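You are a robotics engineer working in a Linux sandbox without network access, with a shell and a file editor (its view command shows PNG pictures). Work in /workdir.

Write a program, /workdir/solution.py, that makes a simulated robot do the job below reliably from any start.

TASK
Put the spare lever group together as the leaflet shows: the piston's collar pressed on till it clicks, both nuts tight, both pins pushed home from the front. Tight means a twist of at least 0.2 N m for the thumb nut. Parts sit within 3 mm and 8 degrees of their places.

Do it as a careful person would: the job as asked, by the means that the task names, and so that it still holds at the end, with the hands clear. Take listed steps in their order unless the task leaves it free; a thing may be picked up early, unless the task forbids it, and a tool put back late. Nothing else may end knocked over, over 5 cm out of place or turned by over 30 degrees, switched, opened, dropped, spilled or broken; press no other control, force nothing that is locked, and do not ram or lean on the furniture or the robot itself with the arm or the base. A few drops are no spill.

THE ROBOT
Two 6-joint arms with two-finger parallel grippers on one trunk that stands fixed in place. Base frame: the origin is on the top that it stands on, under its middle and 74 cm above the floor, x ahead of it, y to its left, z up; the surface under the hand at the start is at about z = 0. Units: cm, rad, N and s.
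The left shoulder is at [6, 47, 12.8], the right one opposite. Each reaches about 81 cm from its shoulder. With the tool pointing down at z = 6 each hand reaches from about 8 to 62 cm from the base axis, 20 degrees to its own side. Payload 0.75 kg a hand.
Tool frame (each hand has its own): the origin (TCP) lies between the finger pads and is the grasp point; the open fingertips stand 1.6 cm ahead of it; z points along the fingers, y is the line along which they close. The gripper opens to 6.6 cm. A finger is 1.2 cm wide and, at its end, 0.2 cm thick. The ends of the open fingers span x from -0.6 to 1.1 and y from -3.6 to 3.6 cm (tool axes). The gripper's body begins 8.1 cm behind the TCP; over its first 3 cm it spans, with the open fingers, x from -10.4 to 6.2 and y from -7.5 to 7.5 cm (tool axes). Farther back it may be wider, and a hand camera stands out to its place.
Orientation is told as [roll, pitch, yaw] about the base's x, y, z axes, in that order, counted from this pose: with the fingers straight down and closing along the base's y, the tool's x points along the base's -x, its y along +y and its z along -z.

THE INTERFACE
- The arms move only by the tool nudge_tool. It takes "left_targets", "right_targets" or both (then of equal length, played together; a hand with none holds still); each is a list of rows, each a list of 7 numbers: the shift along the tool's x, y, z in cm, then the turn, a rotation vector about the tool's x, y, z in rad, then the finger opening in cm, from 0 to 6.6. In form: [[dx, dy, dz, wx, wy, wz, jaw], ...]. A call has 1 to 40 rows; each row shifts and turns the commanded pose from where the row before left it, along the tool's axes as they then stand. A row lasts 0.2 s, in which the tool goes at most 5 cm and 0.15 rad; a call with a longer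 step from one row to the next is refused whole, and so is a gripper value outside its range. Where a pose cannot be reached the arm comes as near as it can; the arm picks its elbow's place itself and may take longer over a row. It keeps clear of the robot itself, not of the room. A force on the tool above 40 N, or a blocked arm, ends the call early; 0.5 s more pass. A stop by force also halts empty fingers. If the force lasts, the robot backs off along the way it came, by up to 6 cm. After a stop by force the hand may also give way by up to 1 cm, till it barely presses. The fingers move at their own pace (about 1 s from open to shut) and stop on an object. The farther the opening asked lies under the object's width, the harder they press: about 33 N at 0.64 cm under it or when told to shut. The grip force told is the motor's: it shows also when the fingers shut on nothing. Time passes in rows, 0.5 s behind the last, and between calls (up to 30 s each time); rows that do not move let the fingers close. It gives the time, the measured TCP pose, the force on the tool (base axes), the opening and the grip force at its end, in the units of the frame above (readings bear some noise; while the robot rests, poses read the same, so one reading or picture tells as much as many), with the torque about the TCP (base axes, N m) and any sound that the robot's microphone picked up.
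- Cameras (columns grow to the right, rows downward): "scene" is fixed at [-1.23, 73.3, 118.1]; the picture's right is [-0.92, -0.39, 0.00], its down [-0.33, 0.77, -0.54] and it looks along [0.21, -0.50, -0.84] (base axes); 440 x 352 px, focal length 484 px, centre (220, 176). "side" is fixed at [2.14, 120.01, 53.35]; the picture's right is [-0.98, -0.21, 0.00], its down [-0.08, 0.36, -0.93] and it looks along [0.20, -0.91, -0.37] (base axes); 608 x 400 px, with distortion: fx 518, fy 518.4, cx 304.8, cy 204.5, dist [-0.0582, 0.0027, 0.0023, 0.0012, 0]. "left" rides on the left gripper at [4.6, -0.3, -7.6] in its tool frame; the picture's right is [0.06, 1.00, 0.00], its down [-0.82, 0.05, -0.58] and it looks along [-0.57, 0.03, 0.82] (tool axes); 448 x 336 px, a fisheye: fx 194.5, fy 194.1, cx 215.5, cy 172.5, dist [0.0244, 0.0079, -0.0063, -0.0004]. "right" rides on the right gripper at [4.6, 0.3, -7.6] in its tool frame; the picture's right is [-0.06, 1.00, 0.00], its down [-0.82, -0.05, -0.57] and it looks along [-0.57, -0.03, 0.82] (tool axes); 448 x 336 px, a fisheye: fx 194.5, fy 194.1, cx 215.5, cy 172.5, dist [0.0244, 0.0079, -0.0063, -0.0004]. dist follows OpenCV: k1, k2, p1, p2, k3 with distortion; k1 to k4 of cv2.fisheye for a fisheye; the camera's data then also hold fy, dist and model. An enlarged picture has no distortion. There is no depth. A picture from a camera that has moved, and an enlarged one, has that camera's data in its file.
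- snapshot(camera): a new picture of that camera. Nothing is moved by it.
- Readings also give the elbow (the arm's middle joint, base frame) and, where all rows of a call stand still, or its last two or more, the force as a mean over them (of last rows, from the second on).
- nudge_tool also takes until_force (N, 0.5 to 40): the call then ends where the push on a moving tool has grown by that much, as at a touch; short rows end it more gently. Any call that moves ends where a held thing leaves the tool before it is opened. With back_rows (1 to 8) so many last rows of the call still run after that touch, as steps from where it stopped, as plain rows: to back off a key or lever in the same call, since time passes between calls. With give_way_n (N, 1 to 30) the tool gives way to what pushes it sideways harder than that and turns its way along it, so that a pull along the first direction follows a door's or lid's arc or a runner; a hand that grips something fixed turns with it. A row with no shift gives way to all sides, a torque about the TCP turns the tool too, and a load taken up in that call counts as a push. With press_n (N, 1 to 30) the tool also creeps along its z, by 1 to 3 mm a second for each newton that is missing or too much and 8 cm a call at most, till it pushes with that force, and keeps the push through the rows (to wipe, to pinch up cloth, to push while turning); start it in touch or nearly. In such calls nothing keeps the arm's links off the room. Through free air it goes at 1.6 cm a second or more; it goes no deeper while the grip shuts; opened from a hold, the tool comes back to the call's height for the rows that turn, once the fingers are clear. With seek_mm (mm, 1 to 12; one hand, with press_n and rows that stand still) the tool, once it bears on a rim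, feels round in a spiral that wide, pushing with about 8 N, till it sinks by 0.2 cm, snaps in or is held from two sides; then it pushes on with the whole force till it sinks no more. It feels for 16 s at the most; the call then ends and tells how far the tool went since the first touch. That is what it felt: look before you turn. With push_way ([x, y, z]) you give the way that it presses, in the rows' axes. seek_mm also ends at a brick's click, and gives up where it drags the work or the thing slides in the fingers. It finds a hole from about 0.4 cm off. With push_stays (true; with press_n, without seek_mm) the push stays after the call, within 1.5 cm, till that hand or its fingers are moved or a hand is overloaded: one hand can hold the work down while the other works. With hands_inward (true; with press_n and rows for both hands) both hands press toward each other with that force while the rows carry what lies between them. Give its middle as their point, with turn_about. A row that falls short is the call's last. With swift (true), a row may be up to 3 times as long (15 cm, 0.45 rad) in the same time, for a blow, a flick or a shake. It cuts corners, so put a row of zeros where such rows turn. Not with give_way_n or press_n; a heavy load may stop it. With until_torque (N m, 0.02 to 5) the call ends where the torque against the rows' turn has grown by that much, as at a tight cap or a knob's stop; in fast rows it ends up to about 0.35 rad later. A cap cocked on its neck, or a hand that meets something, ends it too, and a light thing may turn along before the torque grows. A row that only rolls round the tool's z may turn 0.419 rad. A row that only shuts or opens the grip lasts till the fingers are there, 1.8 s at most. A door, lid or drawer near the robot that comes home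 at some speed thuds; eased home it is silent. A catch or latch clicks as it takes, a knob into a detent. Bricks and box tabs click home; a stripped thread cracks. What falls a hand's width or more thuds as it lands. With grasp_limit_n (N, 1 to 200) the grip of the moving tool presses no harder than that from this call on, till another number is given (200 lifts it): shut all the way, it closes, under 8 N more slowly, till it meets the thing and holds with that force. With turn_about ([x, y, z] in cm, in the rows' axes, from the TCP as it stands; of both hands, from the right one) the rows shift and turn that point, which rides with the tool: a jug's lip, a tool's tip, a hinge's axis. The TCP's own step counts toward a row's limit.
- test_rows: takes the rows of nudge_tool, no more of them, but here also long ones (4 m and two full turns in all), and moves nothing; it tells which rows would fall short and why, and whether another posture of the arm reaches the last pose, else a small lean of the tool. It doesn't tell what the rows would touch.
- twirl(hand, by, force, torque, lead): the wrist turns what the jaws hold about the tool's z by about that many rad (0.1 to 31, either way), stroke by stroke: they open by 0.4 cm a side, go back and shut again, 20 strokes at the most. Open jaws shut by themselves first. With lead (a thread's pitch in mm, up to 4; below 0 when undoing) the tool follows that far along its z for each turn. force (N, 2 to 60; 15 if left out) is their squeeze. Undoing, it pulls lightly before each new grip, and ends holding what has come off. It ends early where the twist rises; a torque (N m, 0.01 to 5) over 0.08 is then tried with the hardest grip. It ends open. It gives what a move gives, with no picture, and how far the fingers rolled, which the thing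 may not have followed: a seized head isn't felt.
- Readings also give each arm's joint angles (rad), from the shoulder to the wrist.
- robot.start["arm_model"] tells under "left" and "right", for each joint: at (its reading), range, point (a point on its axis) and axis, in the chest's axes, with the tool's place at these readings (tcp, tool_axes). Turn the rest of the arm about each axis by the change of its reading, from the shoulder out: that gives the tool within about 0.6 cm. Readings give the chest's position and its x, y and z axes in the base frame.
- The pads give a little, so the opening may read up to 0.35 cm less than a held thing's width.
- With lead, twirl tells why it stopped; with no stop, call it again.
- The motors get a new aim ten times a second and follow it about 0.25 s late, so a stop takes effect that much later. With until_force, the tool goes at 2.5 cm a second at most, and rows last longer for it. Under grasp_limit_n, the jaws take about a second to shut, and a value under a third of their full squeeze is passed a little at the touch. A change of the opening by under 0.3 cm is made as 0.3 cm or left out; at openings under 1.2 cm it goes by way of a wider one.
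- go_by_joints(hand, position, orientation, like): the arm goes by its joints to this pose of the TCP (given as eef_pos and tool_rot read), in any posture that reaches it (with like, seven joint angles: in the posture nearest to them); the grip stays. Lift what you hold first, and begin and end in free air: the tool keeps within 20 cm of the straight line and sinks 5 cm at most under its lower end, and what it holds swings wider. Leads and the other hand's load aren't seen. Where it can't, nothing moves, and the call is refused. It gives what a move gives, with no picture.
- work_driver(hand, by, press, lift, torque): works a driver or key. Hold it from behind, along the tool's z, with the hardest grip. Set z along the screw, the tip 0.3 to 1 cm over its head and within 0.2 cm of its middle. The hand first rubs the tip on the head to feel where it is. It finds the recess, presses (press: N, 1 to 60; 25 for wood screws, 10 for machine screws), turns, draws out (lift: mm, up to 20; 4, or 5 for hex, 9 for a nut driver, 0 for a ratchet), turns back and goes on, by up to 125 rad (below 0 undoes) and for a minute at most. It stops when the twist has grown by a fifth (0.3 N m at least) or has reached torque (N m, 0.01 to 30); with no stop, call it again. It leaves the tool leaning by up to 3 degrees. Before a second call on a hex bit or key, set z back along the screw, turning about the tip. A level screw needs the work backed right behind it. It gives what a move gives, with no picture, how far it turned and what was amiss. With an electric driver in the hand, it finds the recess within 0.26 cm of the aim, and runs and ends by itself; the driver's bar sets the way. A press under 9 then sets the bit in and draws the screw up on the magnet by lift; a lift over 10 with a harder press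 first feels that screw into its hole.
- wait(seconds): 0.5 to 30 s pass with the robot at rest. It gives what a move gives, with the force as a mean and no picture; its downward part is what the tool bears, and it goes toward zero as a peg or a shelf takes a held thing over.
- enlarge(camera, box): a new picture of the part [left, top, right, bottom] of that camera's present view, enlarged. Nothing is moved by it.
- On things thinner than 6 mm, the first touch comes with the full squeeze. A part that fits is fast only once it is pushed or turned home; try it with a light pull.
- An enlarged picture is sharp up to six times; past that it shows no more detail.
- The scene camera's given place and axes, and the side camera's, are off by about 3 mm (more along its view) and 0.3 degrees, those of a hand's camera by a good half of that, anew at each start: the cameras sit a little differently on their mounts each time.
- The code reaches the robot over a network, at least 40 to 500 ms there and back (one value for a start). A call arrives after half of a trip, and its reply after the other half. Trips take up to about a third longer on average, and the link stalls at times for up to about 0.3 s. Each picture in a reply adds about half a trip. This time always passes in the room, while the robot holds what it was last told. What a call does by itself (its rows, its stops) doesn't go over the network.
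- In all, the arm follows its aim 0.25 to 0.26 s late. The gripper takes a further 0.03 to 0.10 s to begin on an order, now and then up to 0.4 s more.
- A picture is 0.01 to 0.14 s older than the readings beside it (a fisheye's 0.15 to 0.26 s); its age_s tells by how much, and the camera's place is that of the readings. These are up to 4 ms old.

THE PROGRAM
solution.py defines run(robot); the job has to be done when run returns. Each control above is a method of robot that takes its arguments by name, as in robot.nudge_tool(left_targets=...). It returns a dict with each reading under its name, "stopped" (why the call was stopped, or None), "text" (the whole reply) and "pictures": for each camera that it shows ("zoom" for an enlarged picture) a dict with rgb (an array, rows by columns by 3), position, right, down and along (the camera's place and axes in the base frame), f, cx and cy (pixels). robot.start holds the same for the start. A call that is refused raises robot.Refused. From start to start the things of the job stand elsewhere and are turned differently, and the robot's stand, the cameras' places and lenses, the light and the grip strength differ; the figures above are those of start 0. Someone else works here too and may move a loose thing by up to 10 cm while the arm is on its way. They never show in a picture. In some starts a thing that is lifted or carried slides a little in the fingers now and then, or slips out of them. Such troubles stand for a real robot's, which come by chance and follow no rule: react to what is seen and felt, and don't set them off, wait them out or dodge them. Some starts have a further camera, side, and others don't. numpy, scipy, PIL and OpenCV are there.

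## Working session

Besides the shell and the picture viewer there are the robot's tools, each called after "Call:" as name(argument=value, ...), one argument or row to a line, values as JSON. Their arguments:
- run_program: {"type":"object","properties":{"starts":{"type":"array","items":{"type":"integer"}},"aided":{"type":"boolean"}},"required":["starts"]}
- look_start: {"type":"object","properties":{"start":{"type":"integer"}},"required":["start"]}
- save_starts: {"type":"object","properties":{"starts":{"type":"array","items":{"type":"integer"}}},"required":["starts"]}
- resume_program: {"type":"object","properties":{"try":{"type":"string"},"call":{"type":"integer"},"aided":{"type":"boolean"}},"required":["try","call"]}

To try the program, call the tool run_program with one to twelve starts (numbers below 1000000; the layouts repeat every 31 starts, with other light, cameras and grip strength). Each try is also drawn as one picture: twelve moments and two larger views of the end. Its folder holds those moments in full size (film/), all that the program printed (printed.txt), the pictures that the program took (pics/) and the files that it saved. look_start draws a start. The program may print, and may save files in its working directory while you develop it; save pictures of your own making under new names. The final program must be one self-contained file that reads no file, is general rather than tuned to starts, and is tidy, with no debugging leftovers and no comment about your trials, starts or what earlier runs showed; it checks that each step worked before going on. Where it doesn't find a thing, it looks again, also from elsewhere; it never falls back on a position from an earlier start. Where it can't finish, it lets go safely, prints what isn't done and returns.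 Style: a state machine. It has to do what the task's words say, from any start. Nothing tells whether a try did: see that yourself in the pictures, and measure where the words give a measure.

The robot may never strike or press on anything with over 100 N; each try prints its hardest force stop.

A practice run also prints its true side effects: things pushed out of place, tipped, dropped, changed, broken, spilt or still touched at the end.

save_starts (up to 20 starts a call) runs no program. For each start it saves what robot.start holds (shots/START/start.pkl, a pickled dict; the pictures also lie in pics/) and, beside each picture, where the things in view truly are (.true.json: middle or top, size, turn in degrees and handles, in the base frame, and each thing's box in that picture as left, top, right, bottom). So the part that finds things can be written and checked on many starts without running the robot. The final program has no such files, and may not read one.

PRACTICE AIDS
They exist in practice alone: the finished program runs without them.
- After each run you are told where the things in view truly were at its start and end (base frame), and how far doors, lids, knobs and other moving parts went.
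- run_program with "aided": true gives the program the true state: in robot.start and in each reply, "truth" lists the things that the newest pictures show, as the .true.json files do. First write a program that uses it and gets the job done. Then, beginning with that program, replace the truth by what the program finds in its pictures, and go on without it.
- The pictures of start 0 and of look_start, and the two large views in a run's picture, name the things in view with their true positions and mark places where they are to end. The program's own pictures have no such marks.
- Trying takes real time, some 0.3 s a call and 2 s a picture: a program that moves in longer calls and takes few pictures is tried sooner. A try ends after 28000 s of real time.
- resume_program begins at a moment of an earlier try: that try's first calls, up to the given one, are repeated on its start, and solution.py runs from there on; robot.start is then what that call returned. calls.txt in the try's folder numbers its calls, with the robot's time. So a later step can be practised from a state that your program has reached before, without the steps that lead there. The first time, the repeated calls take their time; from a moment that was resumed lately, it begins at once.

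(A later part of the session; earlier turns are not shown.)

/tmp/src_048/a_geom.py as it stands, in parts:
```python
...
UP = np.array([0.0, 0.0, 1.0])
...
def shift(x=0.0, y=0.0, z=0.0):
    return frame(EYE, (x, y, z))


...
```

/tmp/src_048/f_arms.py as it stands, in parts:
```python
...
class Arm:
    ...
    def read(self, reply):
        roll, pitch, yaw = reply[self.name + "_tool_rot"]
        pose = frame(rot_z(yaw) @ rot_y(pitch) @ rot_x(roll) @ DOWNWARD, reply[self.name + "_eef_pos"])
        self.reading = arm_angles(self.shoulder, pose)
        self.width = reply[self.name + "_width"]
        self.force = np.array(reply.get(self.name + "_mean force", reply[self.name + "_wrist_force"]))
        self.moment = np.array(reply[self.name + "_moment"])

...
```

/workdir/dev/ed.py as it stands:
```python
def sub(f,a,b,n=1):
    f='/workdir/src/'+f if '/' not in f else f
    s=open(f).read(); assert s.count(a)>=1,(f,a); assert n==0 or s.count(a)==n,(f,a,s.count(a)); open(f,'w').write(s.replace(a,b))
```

```bash
cd /workdir; ls; wc -l src/*.py; grep -n "0.08" src/j_hands.py
```

```text
dev
pics
runs
shots
solution.py
src
start0
   110 src/a_geom.py
   152 src/b_shapes.py
   225 src/c_parts.py
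   195 src/d_vision.py
   132 src/e_belief.py
   213 src/f_arms.py
   225 src/g_plan.py
   142 src/h_moves.py
   166 src/h_views.py
   216 src/i_cell.py
   196 src/i_find.py
   255 src/j_hands.py
   285 src/k_fit.py
   205 src/l_job.py
  2717 total
125:            self.ease(arm, shift(*way * pull + UP * 0.08) @ start, 0.55)
182:            self.belief.loosen(base, spread(slid, 0, 0, 0.08 * slid))
```

```bash
cd /workdir; cat src/j_hands.py
```

```text
# ---------------------------------------------------------------- taking, carrying and setting down

SOFT_GRIP_N = 4.0
LOAD_SAG = (0, 0.3, 0.25, 0, 0.15, 0)
LEADS = {PIN: (0, 0, 2.5), LEVER: (POST_X / 2, 0, -0.8)}  # the point of a part that goes in first
AIMS_ASIDE = 0.13 * np.array([(0, 0), (0, 0), (0, 1), (0, -1), (1, 0), (-1, 0)])  # of one try after the other at a gate


def slip(pose, slide, swing):
    """The covariance of a held part's pose if it slides between the fingers, and swings about the line between them."""
    lever = lever_to(pose[:3, 3], PINCH - 0.3 * UP)
    return lever @ np.diag([slide, slide / 6, slide, swing / 4, swing, swing / 4]) ** 2 @ lever.T


class Hands(Finder):
    """The cell with the skills that all parts need."""

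    def rooms(self, thing):
        return {arm: self.room(arm, [thing], alone=True) for arm in self.arms}

    def reckon_with(self, kg):
        for arm in self.arms:
            arm.payload = kg

    def look(self, arm, things, points=None, least=0.36):
        """Measure things in one picture from the hand; gives a fit or None for each."""
        if points is None:
            points = np.vstack([carry(t.world(), HEAD_TOP) if t.kind is HEAD else t.points() for t in things])
        picture = self.picture(arm.camera, points, 190 if things[0].kind is NUT else 90)
        return [self.measure(picture, arm.camera, thing, least) for thing in things]

    def sight(self, arm, thing):
        """Measure a thing that is about to be handled; if it is not near where it was, it is lost."""
        turn_shows = thing.kind.symmetry > 0 or not (thing.berth or stands_up(thing.world()))
        for across, least in ((0.1, 0.36), (1.0, 0.5)):
            self.belief.loosen(thing, spread(across, 0, 0, 0.1 * across * turn_shows))
            if self.look(arm, [thing], least=least)[0]:
                return
        if thing.berth and self.is_hidden(arm.camera, thing):
            raise Trouble(f"the {thing.kind.name} is hidden")
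        thing.lose()
        raise Trouble(f"the {thing.kind.name} is not where it was")

    def look_at_load(self, arm, guides=(), points=None):
        """See how the part lies in the fingers now; the first of the `guides` has to be seen too."""
        self.belief.loosen(arm.held, slip(arm.held.pose, 0.06, 0.015))
        fits = self.look(arm, [arm.held, *guides], points)
        if fits[0] is None and not self.find_load(arm):
            raise Trouble(f"the {arm.held.kind.name} is not seen in the hand")
        if guides and fits[1] is None and not self.is_hidden(arm.camera, guides[0]):
            self.sight(arm, guides[0])

    def find_load(self, arm):
        """Look for a held part that has slid or swung far in the fingers."""
        thing, camera = arm.held, arm.camera
        poses = [shift(*PINCH) @ frame(rot_y(a)) @ shift(*-PINCH) @ thing.pose for a in np.arange(-4, 5) * 0.17]
        picture = self.picture(camera, carry(arm.world(), np.vstack([carry(pose, thing.kind.points) for pose in poses])))
        axes, blockers = in_axes(camera.pose[:3, :3].T), self.blockers(camera, thing)
        fits = [locate(picture, thing.body(), inv(camera.pose) @ pose, axes @ slip(pose, 0.35, 0.07) @ axes.T, blockers, tries=2)
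                for pose in poses]
        best = max((fit for fit in fits if fit and fit.count >= 20), key=lambda fit: fit.score, default=None)
        if best is None or best.score < 0.42:
            return False
        pose = camera.pose @ best.pose
        thing.put(pose, slip(pose, 0.2, 0.05), arm)
        return self.look(arm, [thing])[0] is not None

    def approach(self, arm, goal):
        """Travel to a posture just above the parts, with the other arm out of the way."""
        self.park(self.other(arm))
        self.travel(arm, goal, self.check_table)

    def take(self, thing, move):
        """Come down on a part, looking at it till it is seen to lie still, grip it and lift it into free air."""
        arm, grip, kind, berth = move.arm, move.grip, thing.kind, thing.berth
        room = self.room(arm, [thing], alone=True)

        def tool():
            return thing.world() @ move.take.turn @ grip.pose

        def back():
            return way_off(kind, thing.world(), grip, berth)

        self.set_jaw(arm, wide_for(grip))
        self.approach(arm, (way_out(arm, tool(), back(), arm.jaw, room, rise=4.0) or move.take.way)[-1])
        if thing.holder:
            self.sight(arm, thing.holder)
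        self.sight(arm, thing)
        if kind is PISTON and not berth:
            self.sight_tongue(arm.camera, thing)
        for _ in range(5):
            self.settle(arm, shift(*back()) @ tool(), tolerance=0.3, slack=0.5, tries=2, speed=1.2)
            before = thing.middle()
            self.sight(arm, thing)
            if norm(thing.middle() - before) < 0.3:
                break
        self.settle(arm, shift(*back()) @ tool(), way=-unit(back()), tolerance=0.12, slack=0.4)
        arm.lane = unit(back())
        if self.ease(arm, tool(), 0.9) > 0.35:
            raise Trouble(f"the fingers met something beside the {kind.name}")
        self.settle(arm, tool(), tolerance=0.16, slack=0.17, tries=2)
        out = back()
        self.play(arm, arm.rows_to_rest())
        self.set_jaw(arm, 0.0, grasp_limit_n=SOFT_GRIP_N if kind is SEAL or kind is PIN and berth else 200)
        if not -0.6 < arm.width - grip.width < 0.3:
            raise Trouble(f"the grip on the {kind.name} is {arm.width:.2f} cm wide")
        pose, thing.taken_from = inv(arm.world()) @ thing.world() @ move.take.turn, thing.whereabouts()
        pose[1, 3] = inv(grip.pose)[1, 3]
        thing.put(pose, slip(pose, 0.1, 0.03) + spread(0.04, 0.04, 0.012, 0.015), arm)
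        arm.held, arm.grip_width = thing, max(arm.width, grip.width)
        arm.doubt_aim(LOAD_SAG)
        if kind is PIN and berth:
            self.draw_out(arm, berth, move.take.turn)
            out = arm.lane = UP
        way = way_out(arm, arm.world(), out, arm.width, room, self.load_of(arm))
        if way is None:
            raise Trouble(f"no way to lift the {kind.name}")
        self.drive(arm, way[1:], 0.8)
        self.look_at_load(arm)

    def draw_out(self, arm, berth, turn):
        """Pull the lightly held pin from its hole bit by bit; if it binds and its holder follows, put it back."""
        pin, way, start = arm.held, berth.way(), arm.world()
        for pull in (1.0, 2.0, 3.3):
            self.ease(arm, shift(*way * pull + UP * 0.08) @ start, 0.55)
            self.belief.loosen(pin, slip(pin.pose, 0.1, 0.05))
            self.doubt_place(berth, 0.5)
            picture = self.picture(arm.camera, np.vstack([pin.points(), carry(berth.world(), CUBE * 3.5)]))
            holder_seen = self.measure(picture, arm.camera, berth.holder, 0.45)
            self.measure(picture, arm.camera, pin)
            if not holder_seen or (pin.world() - berth.world())[:3, 3] @ way < pull - 0.65:
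                self.ease(arm, start, 0.55)
                self.doubt_place(berth, 0.5)
                self.let_go(arm, berth, turn)
                raise Trouble("the pin does not come out")
        self.play(arm, arm.rows_to_rest() + [STILL] * 3, grasp_limit_n=200)

    def bring(self, arm, place, guides=()):
        """Carry the held part to the start of its way in, and through each gate; gives the turn that it has there."""
        thing, kind = arm.held, arm.held.kind
        stand, drop = stand_with_load(arm, place, self.room(arm, alone=True), 30.0)
        if stand is None:
            raise Trouble(f"the {kind.name} cannot be brought to its place in this grip")

        def tool(distance, aside=(0, 0)):
            return shift(*turn_onto(UP, place.way()) @ (*aside, 0)) @ place.world(distance) @ stand.turn @ inv(thing.pose)

        def lead():
            return carry(thing.pose, LEADS.get(kind, (0, 0, 0)))

        def reaches(goal, step, within):
            return self.miss(arm, goal, lead(), -place.way())[1] < 0.15 or self.ease(arm, goal, step, lead()) < within

        def passes(gate, end, aside):
            self.look_at_load(arm, guides)
            self.settle(arm, tool(gate + 0.35, aside), lead(), -place.way())
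            if reaches(tool(max(gate - 0.65, end), aside), 1.2, 0.3) and reaches(tool(end, aside), 0.9, 0.5):
                return True
            self.ease(arm, tool(min(gate + 1.2, place.back)), 1.2, lead())
            self.belief.loosen(thing, slip(thing.pose, 0.1, 0.04))
            self.doubt_place(place)
            return False

        self.approach(arm, stand.way[-1])
        self.doubt_place(place)
        self.look_at_load(arm, guides)
        self.settle(arm, tool(place.back), lead(), -place.way(), tolerance=0.25, slack=0.3, tries=2, speed=1.0)
        arm.lane = place.way()
        for gate, end in zip(place.gates, [gate + 0.6 for gate in place.gates[1:]] + [drop]):
            if not any(passes(gate, end, aside) for aside in AIMS_ASIDE):
                raise Trouble(f"the {kind.name} does not go in")
        if not place.gates:
            reaches(tool(drop), 0.8, 0.5)
        return stand.turn

    def doubt_place(self, place, slid=0.1):
        """What a place stands on may have slid a little."""
        base = place.holder
        while base and base.holder:
            base = base.holder
        if base:
            self.belief.loosen(base, spread(slid, 0, 0, 0.08 * slid))

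    def let_go(self, arm, place, turn):
        """Open the fingers a little, and draw the hand back into free air."""
        thing = arm.held
        self.play(arm, arm.rows_to_rest())
        self.set_jaw(arm, loose_for(arm.grip_width), rows=3, grasp_limit_n=200)
        arm.held = None
        self.reckon_with(0.0)
        arm.doubt_aim(LOAD_SAG)
        if place.holder:
            thing.put(place.pose @ turn, spread(0.05, 0.05, 0.005, 0.02), place.holder, place)
        else:
            thing.put(place.pose @ turn, spread(0.3, 0.02, 0.003, 0.05))
        self.withdraw(arm, [thing])

    def set_down(self, arm, anyhow=False):
        """Set the held part down on a free spot in its pose of rest, or `anyhow` as it hangs; tells whether it was."""
        thing, room = arm.held, self.room(arm, alone=True)
        with suppress(Trouble):
            self.look_at_load(arm)
        hanging = frame(DOWNWARD) @ thing.pose
        hanging[:3, 3] -= carry(hanging, thing.kind.points).min(0)
        for rest, limit in itertools.product([rest_of(thing.kind)] + [hanging] * anyhow, (2.0, 30.0)):
            for spot in free_spots(thing.kind, rest, room, thing.middle()[:2])[::7]:
                stand, drop = stand_with_load(arm, spot, room, limit)
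                if stand:
                    self.approach(arm, stand.way[-1])
                    self.ease(arm, spot.world(drop) @ stand.turn @ inv(thing.pose), 0.9)
                    self.let_go(arm, spot, stand.turn)
                    return True
        return False

    def withdraw(self, arm, near):
        """Back off the way the hand came till it is past the things that it is `near`, then go up into free air."""
        load, axis, room = self.load_of(arm), arm.lane, self.room(arm, near)
        ends = (carry(arm.world(), np.vstack([load, finger_points(arm.width)])) @ axis).min()
        past = max([0.5] + [(t.points() @ axis).max() - ends + 0.6 for t in near])
        past = past if axis[2] > 0.9 else min(past, 3.3)
        for distance in (past, 0.6 * past, 0.3 * past, 0.3):
            way = way_out(arm, arm.world(), axis * distance, arm.width, room, load, rise=2.0)
            if way:
                arm.lane = UP
                return self.drive(arm, way[1:], 1.0)
        raise Trouble(f"no way out for the {arm.name} hand")

    def retreat(self, arm):
        """Get the hand into free air from wherever it was stopped."""
        free = clearance(arm, arm.q, arm.width, self.room(arm), self.load_of(arm)) > FREE_AIR - 0.5
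        if free and lowest(arm, arm.q, NO_LOAD) > 8 and (arm.held or arm.jaw > 0):
            return
        if not arm.held and arm.jaw < JAW_MAX:
            self.set_jaw(arm, arm.width + 0.8, rows=3, grasp_limit_n=200)
        hand = carry(arm.world(), np.vstack([self.load_of(arm), finger_points(arm.width)]))
        near = [t for t in self.things if t.placed and t is not arm.held
                and Room(t.solids(), table=False).distance(hand).min() < 0.6]
        try:
            self.withdraw(arm, near)
        except Trouble:
            self.play(arm, [[*map(float, arm.world()[2, :3]), 0.0, 0.0, 0.0]] * 6)
            arm.forget_aim()
            arm.lane = UP

    def check_load(self, arm, place):
        """If the fingers have shut, the part has gone on into the `place` that it was entering, or else it is lost."""
        thing = arm.held
        if not thing or self.attempt(arm, [STILL] * 3) or arm.width > arm.grip_width - (1.5 if thing.kind is SEAL else 0.5):
            return
        arm.held, M, rest = None, thing.world(), rest_of(thing.kind)
        below = flat(M[0, 3], M[1, 3], 0, yaw_of(M @ inv(rest))) @ rest
        thing.put(place.pose, spread(0.05, 0.05, 0.005, 0.02), place.holder, place if place.holder else None)
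        if not place.has_entered(M):
            over_place, thing.may_have_fallen = norm((M - place.world())[:2, 3]) < 1.5, True
            thing.lose([thing.taken_from, (below, None, None)] + [thing.whereabouts()] * int(over_place))
```

```bash
cd /workdir; python3 - <<'E'
exec(open('dev/ed.py').read())
sub('j_hands.py', "shift(*way * pull + UP * 0.08) @ start", "shift(*way * pull - UP * 0.02) @ start")
E
cat src/k_fit.py
```

```text
# ---------------------------------------------------------------- pressing, screwing and pinning

NUT_SEAT_Z, NUT_GRIP_Z, NUT_JAW = 10.6, 11.4, 3.25
NUT_SINK = 0.125 / (2 * math.pi)  # cm for each rad
PIN_HOME = 0.09
PULL, TRAILS_X = 4.5, 7.0  # how far the group head is pulled, and the point of it that trails behind the post
TIGHT_TWIST, FULL_TWIST, ROLL_FRICTION = 0.2, 0.34, 0.04  # N m


def roll_rows(angle, most):
    count = int(math.ceil(abs(angle) / most))
    return [[0.0] * 5 + [angle / count]] * count


class Strokes:
    """How an arm stands on a nut at the start of each stroke, and how far it can roll from there."""

    def __init__(self, nut, arm, q, span):
        self.nut, self.arm, self.span = nut, arm, span
        self.axes = nut.holder.world()[:3, :3].T @ arm.pose_at(q)[:3, :3]

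    def tool(self, height=0.0):
        x, y, z = self.nut.pose[:3, 3]
        ends = np.array([x, y, max(NUT_GRIP_Z, z + 0.45) + height])
        return self.nut.holder.world() @ frame(self.axes, ends - self.axes @ ON_ROLL_AXIS)


class Fitter(Hands):
    """The skills that make the parts fast."""

    def __init__(self, robot):
        super().__init__(robot)
        self.stands_tried = []

    def stand_over(self, thing, grips, height, jaw, near, seat=None):
        """Bring the best-placed empty hand over a seated part; gives the arm, and its pose at a height over the grip."""
        seat, options = seat or thing.berth, []
        out = seat.way()
        for arm, (index, grip) in itertools.product(self.arms, enumerate(grips)):
            room = self.room(arm, near, alone=True)
            stand = best_stand(arm, seat.world(), thing.kind, grip, out * height, grip.width + 0.1, room, False)
            if stand:
                options.append((stand.cost + grip.cost + self.stands_tried.count((thing, arm, index)), arm, index, stand))
        if not options:
            raise Trouble(f"no way for a hand to the {thing.kind.name}")
        _, arm, index, stand = min(options, key=lambda o: o[0])
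        self.stands_tried.append((thing, arm, index))

        def tool(above):
            return seat.world(above) @ stand.turn @ grips[index].pose

        self.set_jaw(arm, jaw, rows=3)
        self.approach(arm, stand.way[-1])
        self.sight(arm, seat.holder)
        way = way_out(arm, tool(height - 0.1), out * 0.1, arm.width, self.room(arm, near, alone=True)) or stand.way
        self.drive(arm, way[:0:-1], 1.0)
        self.settle(arm, tool(height), way=-out, tolerance=0.2, slack=0.4, tries=3)
        arm.lane = out
        return arm, tool

    def draw_closer(self, head):
        """Pull the group head a few centimetres toward a shoulder, by the foot of its post."""
        grips = [pinch((POST_X, 0, 4.5), 3.2, lean, depth=0.5) for lean in (-50, -60, -70)]
        arm, tool = self.stand_over(head, grips, 3.0, 3.2, [], Place(head, np.eye(4), 3.0, axis=-EYE[0]))
        post, tail = carry(head.pose, [(POST_X, 0, 0), (TRAILS_X, 0, 0)])
        way = unit((arm.shoulder - post) * (1, 1, 0))

        def pulled(distance):
            return flat(*(post + way * distance)[:2], 0, math.atan2(*(tail - post - way * distance)[1::-1])) @ shift(-POST_X)

        raised = carry(pulled(PULL), HEAD.points) + UP
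        if self.room(arm, [head], alone=True).distance(raised).min() < 0.9 or self.ease(arm, tool(0.0), 0.9) > 0.4:
            raise Trouble("no room to pull the group head closer")
        self.play(arm, arm.rows_to_rest())
        self.set_jaw(arm, 0.0, grasp_limit_n=200)
        gone = 0.0
        for _ in range(12):
            if gone < PULL - 0.3 and norm(arm.force) < 30:
                gone += self.shove(arm, way, 0.6) or 0.0
        self.play(arm, arm.rows_to_rest())
        self.set_jaw(arm, 3.2, rows=3)
        head.put(pulled(gone), spread(0.5, 0.02, 0.003, 0.08))
        self.withdraw(arm, [head])
        self.sight(arm, head)

    def push_down(self, arm, most, limit):
        """Aim up to `most` cm below what the hand meets, till a snap is heard or the force is `limit`, then ease off.

        Gives the tool's pose at its lowest.
        """
        self.snapped, beyond, sunk = False, 0.0, 0.0
        while beyond < most and sunk < 3.0 and norm(arm.force) < limit and not self.snapped:
            step = 0.4 if 0.5 < beyond and norm(arm.force) < limit - 10 else 0.25
            went = self.shove(arm, -UP, step)
            if went is None:
                return arm.world()
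            beyond, sunk = max(0.0, beyond + step - went), sunk + went
        deepest = arm.world()
        self.shove(arm, UP, beyond)
        return deepest

    def press_collar(self, collar, piston):
        """Press on the collar's boss with the fingertips on both sides of the rod, till it clicks."""
        pokes = [poke(1.6, 1.8, lean, (lean / 16) ** 2) for lean in range(-30, 31, 5)]
        arm, tool = self.stand_over(collar, pokes, 2.8, 2.6, [collar])
        self.set_jaw(arm, 1.85, rows=4)
        self.look(arm, [piston.holder, piston])
        self.settle(arm, tool(2.6))
        self.ease(arm, tool(0.5), 0.7)
        self.push_down(arm, 6.5, 37.0)
        clicked = self.snapped
        self.ease(arm, tool(3.0), 1.5)
        self.set_jaw(arm, 2.6, rows=3)
        self.withdraw(arm, [collar])
        if not clicked:
            raise Trouble("the collar has not clicked")

    def press_cover(self, cover, piston):
        """Press the cover down on both sides of the rod; tells how far above its seat it is felt to lie."""
        pokes = [poke(1.0, 5.4, lean, (lean / 16) ** 2) for lean in range(-40, 41, 8)]
        arm, tool = self.stand_over(cover, pokes, 3.0, 5.4, [cover])
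        self.look(arm, [cover.holder, piston])
        self.ease(arm, tool(0.0), 0.7)
        height = carry(self.push_down(arm, 1.0, 30.0), PINCH)[2] - carry(tool(0.0), PINCH)[2]
        self.withdraw(arm, [cover, piston])
        return arm, height

    def square_piston(self, piston):
        """Pinch the flat end of the rod, which turns it into line with the post's."""
        grips = [pinch((0, 0, 11.45), 2.4, lean, cost=(lean / 30) ** 2) for lean in (0, 10, -10, 20, -20, 30, -30, -40)]
        arm, tool = self.stand_over(piston, grips, 2.2, 2.4, [piston])
        self.look(arm, [piston.holder, piston])
        self.settle(arm, tool(2.0), tolerance=0.1)
        self.ease(arm, tool(0.0), 1.0)
        self.settle(arm, tool(0.0), tolerance=0.1, tries=3)
        self.play(arm, arm.rows_to_rest())
        self.set_jaw(arm, 0.0, grasp_limit_n=12.0)
        width = arm.width
        self.set_jaw(arm, 2.4, rows=3, grasp_limit_n=200)
        piston.put(piston.berth.pose, spread(0.04, 0.05, 0.004, 0.02), piston.holder, piston.berth)
        self.withdraw(arm, [piston])
        if not 0.3 < width < 1.0:
            raise Trouble(f"the end of the piston rod is felt {width:.2f} cm wide")

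    def gauge_pin(self, arm, pin):
        """How far the head of a pin that is in its holes is seen to stand off the lever."""
        self.belief.loosen(pin, np.diag([0.03, 0.25, 0.06, 0.07, 0.01, 0.07]) ** 2)
        if not self.look(arm, [pin.holder, pin], carry(pin.world(), CUBE * 2.5))[1]:
            self.sight(arm, pin)
        return float((pin.pose - pin.berth.pose)[:3, 3] @ FRONT)

    def push_pin(self, pin):
        """Push a pin on with the shut fingertips, slowly, till its head is seen to lie on the lever."""
        pokes = [poke(1.6, 2.4, lean, cost, HEAD_UP) for lean, cost in PIN_LEANS]
        arm, tool = self.stand_over(pin, pokes, 1.6, 2.4, [pin])
        out = self.gauge_pin(arm, pin)
        for beyond in (0.08, 0.16, 0.25):
            self.set_jaw(arm, 0.0, rows=3)
            self.settle(arm, tool(out + 0.6), way=-arm.lane, tolerance=0.12, tries=3)
            self.ease(arm, tool(-beyond), 0.35)
            self.ease(arm, tool(0.6), 0.3)
            self.ease(arm, tool(1.6), 1.0)
            self.set_jaw(arm, 2.4, rows=3)
            out = self.gauge_pin(arm, pin)
            if out < PIN_HOME:
                break
        self.withdraw(arm, [pin])
        if out > 2 * PIN_HOME:
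            raise Trouble(f"the pin stands {out:.2f} cm out")

    def turning_stand(self, arm, nut):
        """The arm's posture at the start of a stroke on a nut, and the roll that there is room for; or None."""
        spot = carry(nut.holder.world(), (*nut.pose[:2, 3], NUT_GRIP_Z))
        room = self.room(arm, [nut], alone=True)
        tool = frame(rot_z(math.atan2(*(spot - arm.shoulder)[1::-1])) @ DOWNWARD, spot + UP * PINCH[2])
        q = leaned_into_reach(arm, shift(z=1.8) @ tool, spot + UP * 1.8, 0.0)
        q = None if q is None else arm.reach(shift(z=-1.8) @ arm.pose_at(q))
        if q is None:
            return None
        rolls = np.arange(-2.7, 2.71, 0.05)
        free = [elbow_room(arm, np.r_[q[:5], roll], NUT_JAW, room) > 0.3 for roll in rolls]
        runs = [list(run) for fine, run in itertools.groupby(range(len(rolls)), free.__getitem__) if fine]
        if not runs:
            return None
        run = max(runs, key=lambda r: len(r) - 3 * abs(rolls[r].mean()))
        return np.r_[q[:5], rolls[run[0]]], min(rolls[run[-1]] - rolls[run[0]], 2.0)

    def start_nut(self, arm, place, turn):
        """Press the held nut onto its stud till it is seen to sit on the thread."""
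        nut, head = arm.held, place.holder

        def tool(distance):
            return place.world(distance) @ turn @ inv(nut.pose)

        for _ in range(5):
            self.look_at_load(arm, [head])
            self.settle(arm, tool(0.7), nut.pose[:3, 3], tolerance=0.06)
            self.ease(arm, tool(0.0), 0.8, nut.pose[:3, 3])
            for _ in range(2):
                self.shove(arm, -UP, 0.4)
            self.play(arm, arm.rows_to_rest())
            self.belief.loosen(nut, slip(nut.pose, 0.1, 0.04))
            self.look_at_load(arm, [head])
            off = gap(place.world(), nut.world())[:3]
            if norm(off[:2]) < 0.2 and off[2] < 0.17:
                return
            self.step(arm, tool(0.9), nut.pose[:3, 3], UP, 0.1, 0.4, True)
        raise Trouble("the thumb nut does not start on its stud")

    def grasp_nut(self, nut):
        """Put the open fingers round a nut on its stud, at the start of a stroke."""
        stands = [(arm, *stand) for arm in self.arms for stand in [self.turning_stand(arm, nut)] if stand]
        if not stands:
            raise Trouble("no room to turn the thumb nut")
        strokes = Strokes(nut, *max(stands, key=lambda s: s[2] + 4 * tilt_of(s[0].pose_at(s[1]))))
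        arm = strokes.arm
        way = way_out(arm, strokes.tool(), UP * 1.8, NUT_JAW, self.room(arm, [nut], alone=True))
        if way is None:
            raise Trouble("no way for a hand to the thumb nut")
        self.set_jaw(arm, NUT_JAW, rows=2)
        self.approach(arm, way[-1])
        self.watch_nut(strokes)
        self.settle(arm, strokes.tool(1.8), ON_ROLL_AXIS, tolerance=0.12, slack=0.4)
        if self.ease(arm, strokes.tool(), 0.9, ON_ROLL_AXIS) > 0.4:
            raise Trouble("the fingers met something beside the thumb nut")
        return strokes

    def watch_nut(self, strokes):
        nut = strokes.nut
        self.belief.loosen(nut.holder, spread(0.1, 0, 0, 0.01))
        self.belief.loosen(nut, spread(0, 0.15, 0, 0))
        for thing, fit in zip((nut.holder, nut), self.look(strokes.arm, [nut.holder, nut])):
            if fit is None:
                self.sight(strokes.arm, thing)

    def centre_on_nut(self, strokes):
        for tolerance, slack in ((0.14, 0.25), (0.25, 0.35)):
            self.settle(strokes.arm, strokes.tool(), ON_ROLL_AXIS, tolerance=tolerance, slack=slack, tries=3)

    def run_down(self, strokes):
        """Turn a nut with a light grip, which cannot drag the head, till it is about to meet the cover."""
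        arm, nut, span = strokes.arm, strokes.nut, strokes.span
        shut = [row + [0.0] for row in [STILL, *roll_rows(span, 0.4), STILL]]
        stalls = 0
        while nut.pose[2, 3] > NUT_SEAT_Z + 0.13 and stalls < 3:
            before = nut.pose[2, 3]
            count = int(np.clip((before - NUT_SEAT_Z - 0.08) / NUT_SINK / span, 1, 7 / span))
            for _ in range(count):
                self.centre_on_nut(strokes)
                self.play(arm, arm.rows_to_rest() + shut + [STILL] * 2 + roll_rows(-span, 0.4) + [STILL],
                          grasp_limit_n=6.0 + 5 * stalls)
            self.watch_nut(strokes)
            stalls += before - nut.pose[2, 3] < 0.3 * count * span * NUT_SINK

    def tighten(self, strokes):
        """Turn a nut with the hardest grip till it bears, then pull it up; gives the twist that it took."""
        arm = strokes.arm
        bending = 0.25 * norm(strokes.axes[:2, 2])  # a leaning hand spends this much of its twist on the stud

        def grip():
            self.centre_on_nut(strokes)
            self.play(arm, arm.rows_to_rest() + [STILL + [0.0]], grasp_limit_n=200)
            arm.jaw = 0.0
            return arm.q[5]

        def release(roll):
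            arm.aim[5] = arm.reading[5]
            self.set_jaw(arm, NUT_JAW, rows=3)
            self.drive(arm, [np.r_[arm.q[:5], roll]], 2.0)

        for _ in range(int(20 / strokes.span)):
            roll = grip()
            bears = self.attempt(arm, roll_rows(strokes.span, 0.06), until_torque=0.18) and arm.width > 2.0
            release(roll)
            if bears:
                roll, twists = grip(), [0.0]
                while len(twists) < 7 and sum(twists[-2:]) / 2 < FULL_TWIST:
                    self.play(arm, roll_rows(0.1, 0.05) + [STILL] * 2)
                    twists.append(-float(arm.moment @ arm.world()[:3, 2]) - bending)
                release(roll)
                twist = max(np.convolve(twists, (0.5, 0.5), "valid")) - ROLL_FRICTION
                if twist > TIGHT_TWIST:
                    return twist
            self.watch_nut(strokes)
        raise Trouble("the thumb nut does not come tight")
```

```bash
cd /workdir; cat src/l_job.py; for r in 056_start111 056_start115 056_start116; do echo == $r; grep -a PRINT runs/$r/log.txt | cut -c1-170 | grep -a -v "CHECKPOINT" | tail -30; done
```

```text
# ---------------------------------------------------------------- the job

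TRIES_A_STEP = 7
EASY_REACH = 59.7
SEATED_WITHIN = 0.3, math.radians(6)


class Step:
    """A step of the leaflet: a part to bring to its place, or an `action` on a part that is there."""

    def __init__(self, text, thing, place=None, guides=(), action=None):
        self.text, self.thing, self.place, self.guides, self.action = text, thing, place, list(guides), action
        self.done, self.troubles, self.relays, self.shunned = False, 0, 0, []


class Job:
    """The state machine: each state does its work and gives the next state."""

    def __init__(self, robot):
        self.cell = cell = Fitter(robot)
        head, board, liner, piston = (cell.add(kind) for kind in (HEAD, BOARD, LINER, PISTON))
        low_seal, high_seal, collar, spacer, *nuts = (cell.add(kind) for kind in (SEAL, SEAL, COLLAR, SPACER, NUT, NUT))
        cover, lever, *pins = stocked = [cell.add(kind) for kind, _ in ON_BOARD]
        for thing, (kind, pose) in zip(stocked, ON_BOARD):
            berth = Place(board, pose, 2.9, axis=FRONT) if kind is PIN else None
            thing.put(pose, spread(0.06, 0.03, 0.006, 0.008), board, berth)
        self.head, self.piston, on_rod = head, piston, [head, piston]

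        def seat(text, thing, guides, z, *way_in):
            return Step(text, thing, Place(head, shift(z=z), *way_in), guides)

        self.steps = [
            seat("put the liner in", liner, [head], 3.2, 6.5, 1.15, [5.92]),
            seat("put the piston in", piston, [head], 3.0, 7.2, 0.05, [6.6]),
            seat("put the first seal on", low_seal, on_rod, 3.8, 12.6, 5.75, [12.0, 5.8]),
            seat("put the spacer ring on", spacer, on_rod, 4.6, 11.8, 4.9, [11.2, 5.0]),
            seat("put the second seal on", high_seal, on_rod, 5.4, 11.0, 4.15, [10.4, 4.2]),
            seat("put the collar on", collar, on_rod, 6.2, 10.2, 4.4, [9.6, 7.8]),
            Step("press the collar till it clicks", collar, action=partial(cell.press_collar, collar, piston)),
            seat("put the cover on", cover, on_rod, 9.6, 6.8, 1.85, [6.2, 1.92])]
        for nut, y in zip(nuts, (STUD_Y, -STUD_Y)):
            self.steps += [Step("start a thumb nut", nut, Place(head, shift(0, y, 11.3), 1.2, 0.7), [head]),
                           Step("run a thumb nut down", nut, action=partial(self.turn_nut, nut, cell.run_down))]
        self.steps += [Step("tighten a thumb nut", nut, action=partial(self.turn_nut, nut, cell.tighten))
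                       for nut in reversed(nuts)]
        self.steps += [Step("turn the piston rod into line", piston, action=partial(cell.square_piston, piston)),
                       Step("put the lever on", lever, Place(head, shift(0.08, 0, PIVOT_Z), 2.6, 0.05, [1.8]), on_rod)]
        self.steps += [Step("put a pin in", pin, Place(lever, shift(x, -0.84, 0) @ ALONG_Y, 3.7, 0.08, [2.5], FRONT),
                            [lever, head]) for pin, x in zip(pins, (POST_X, 0.0))]
        self.steps += [Step("push a pin home", pin, action=partial(cell.push_pin, pin)) for pin in reversed(pins)]
        self.step, self.move, self.state = self.steps[0], None, self.survey

    def run(self):
        while self.state:
            try:
                self.state = self.state()
            except (Trouble, self.cell.robot.Refused) as trouble:
                print(f"Trouble while trying to {self.step.text}: {trouble}")
                self.step.troubles += 1
                self.state = {self.give_up: self.finish, self.finish: None}.get(self.state, self.recover)
        undone = [step.text for step in self.steps if not step.done]
        print("Not done: " + "; ".join(undone) if undone else "The lever group is put together.")

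    def survey(self):
        self.cell.survey()
        return self.draw_closer

    def draw_closer(self):
        if self.head.found and min(norm((self.head.pose[:3, 3] - arm.shoulder)[:2]) for arm in self.cell.arms) > EASY_REACH:
            self.cell.draw_closer(self.head)
        return self.choose

    def choose(self):
        cell = self.cell
        for step in self.steps:
            step.done &= step.thing.berth is not None
        if all(step.done for step in self.steps):
            return self.finish
        self.step = step = next(step for step in self.steps if not step.done)
        if max(step.troubles, step.relays) >= TRIES_A_STEP:
            return self.give_up
        if cell.missing():
            return self.search
        if step.action:
            return self.fasten
        if step.thing.berth is step.place:
            return self.check
        return self.fit if any(arm.held for arm in cell.arms) else self.fetch

    def search(self):
        self.cell.search()
        for thing in self.cell.missing():
            thing.may_have_fallen = True
        if self.cell.missing():
            raise Trouble("not found: " + ", ".join(thing.kind.name for thing in self.cell.missing()))
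        return self.choose

    def fetch(self):
        cell, thing = self.cell, self.step.thing
        cell.reckon_with(thing.kind.kg)
        move = first_move(thing, self.step.place, cell.rooms(thing), self.step.shunned)
        if move is None:
            return self.make_room
        self.move = move
        cell.take(thing, move)
        return self.fit

    def make_room(self):
        """There is no grip for the step's part; take a loose part that is near it away."""
        cell, thing = self.cell, self.step.thing
        loose = [t for t in cell.things if t is not thing and t.kind in ALIKE and not t.holder]
        for other in sorted(loose, key=lambda t: norm(t.middle() - thing.middle())):
            move = move_away(other, thing.middle(), cell.rooms(other))
            if move:
                self.move = move
                cell.take(other, move)
                return self.fit
        raise Trouble(f"no grip for the {thing.kind.name}")

    def fit(self):
        cell, step, arm, place = self.cell, self.step, self.move.arm, self.move.place
        thing, home = arm.held, place is step.place
        turn = cell.bring(arm, place, step.guides if home else [])
        if home and thing.kind is NUT:
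            cell.start_nut(arm, place, turn)
        cell.let_go(arm, place, turn)
        if home:
            return self.check
        step.relays += 1
        cell.sight(arm, thing)
        return self.choose

    def check(self):
        """See or feel that the part is in its place; if it is not, it is taken again from where it is."""
        cell, step, arm = self.cell, self.step, self.move.arm
        thing, kind = step.thing, step.thing.kind
        if kind is COVER:
            arm, height = cell.press_cover(thing, self.piston)
            step.done = abs(height) < 0.35
            if not step.done:
                thing.put(shift(z=height) @ thing.pose, spread(0.2, 0.3, 0.08, 0.06), thing.holder, thing.berth)
                cell.look(arm, [thing])
        elif kind is PIN:
            step.done = cell.gauge_pin(arm, thing) < 0.8
        elif kind in STACKED:
            cameras = [arm.camera, cell.other(arm).camera, *cell.fixed_cameras]
            step.done = any(cell.sees_stacked(camera, thing) for camera in cameras)
            if not step.done:
                thing.lose([thing.whereabouts(), thing.taken_from])
                raise Trouble(f"the {kind.name} is not seen in the liner")
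        else:
            seat = thing.pose
            cell.belief.loosen(thing, spread(0.15 * (kind is LEVER), 0.3, 0.02, 0.02))
            if not cell.look(arm, [*step.guides[:1], thing])[-1]:
                cell.sight(arm, thing)
            off = gap(seat, thing.pose)
            thing.correct(np.r_[UP * max(0.0, -off[2]), 0, 0, 0])
            step.done = max(norm(off[:2]), off[2]) < SEATED_WITHIN[0] and norm(off[3:5]) < SEATED_WITHIN[1]
        if not step.done:
            return self.take_again()
        return self.choose

    def take_again(self):
        print(f"The {self.step.thing.kind.name} is not in its place; taking it again.")
        self.step.troubles += 1
        return self.fetch if self.step.troubles < TRIES_A_STEP else self.give_up

    def fasten(self):
        self.step.action()
        self.step.done = True
        return self.choose

    def turn_nut(self, nut, how):
        strokes = self.cell.grasp_nut(nut)
        how(strokes)
        self.cell.withdraw(strokes.arm, [nut])

    def recover(self):
        """Get both hands into free air; a part that keeps giving trouble is set down and gripped anew."""
        cell = self.cell
        if self.step.troubles > TRIES_A_STEP + 2:
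            return self.give_up
        if self.move and self.step.troubles > 1:
            self.step.shunned.append(self.move)
        for arm in cell.arms:
            cell.check_load(arm, self.move and self.move.place)
            cell.retreat(arm)
            thing = arm.held
            if thing and self.step.troubles % 2 == 0 and cell.set_down(arm):
                cell.sight(arm, thing)
        return self.survey if cell.clutter is Unsurveyed else self.choose

    def give_up(self):
        for arm in self.cell.arms:
            if arm.held:
                self.cell.set_down(arm, anyhow=True)
        return self.finish

    def finish(self):
        for arm in self.cell.arms:
            self.cell.park(arm)


def run(robot):
    Job(robot).run()
== 056_start111
 442  621.0  PRINT Trouble while trying to start a thumb nut: the right arm stopped in row 3 (right hand): the force on the tool passed its limit at 40 N (the readings ar
 749 1221.0  PRINT Trouble while trying to put the lever on: the right arm stopped in row 5 (right hand): the held thing left the tool; the commanded pose is now the meas
 828 1319.9  PRINT Trouble while trying to put a pin in: the pin does not come out
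1006 1558.6  PRINT The lever group is put together.
== 056_start115
 707 1291.5  PRINT Trouble while trying to tighten a thumb nut: the thumb nut does not come tight
 977 1816.2  PRINT The lever group is put together.
== 056_start116
 818 1598.0  PRINT Trouble while trying to put a pin in: the pin does not come out
 842 1632.3  PRINT Trouble while trying to put a pin in: the pin does not come out
 845 1637.4  PRINT Trouble while trying to put a pin in: no free way for the right arm
 934 1783.2  PRINT The lever group is put together.
```

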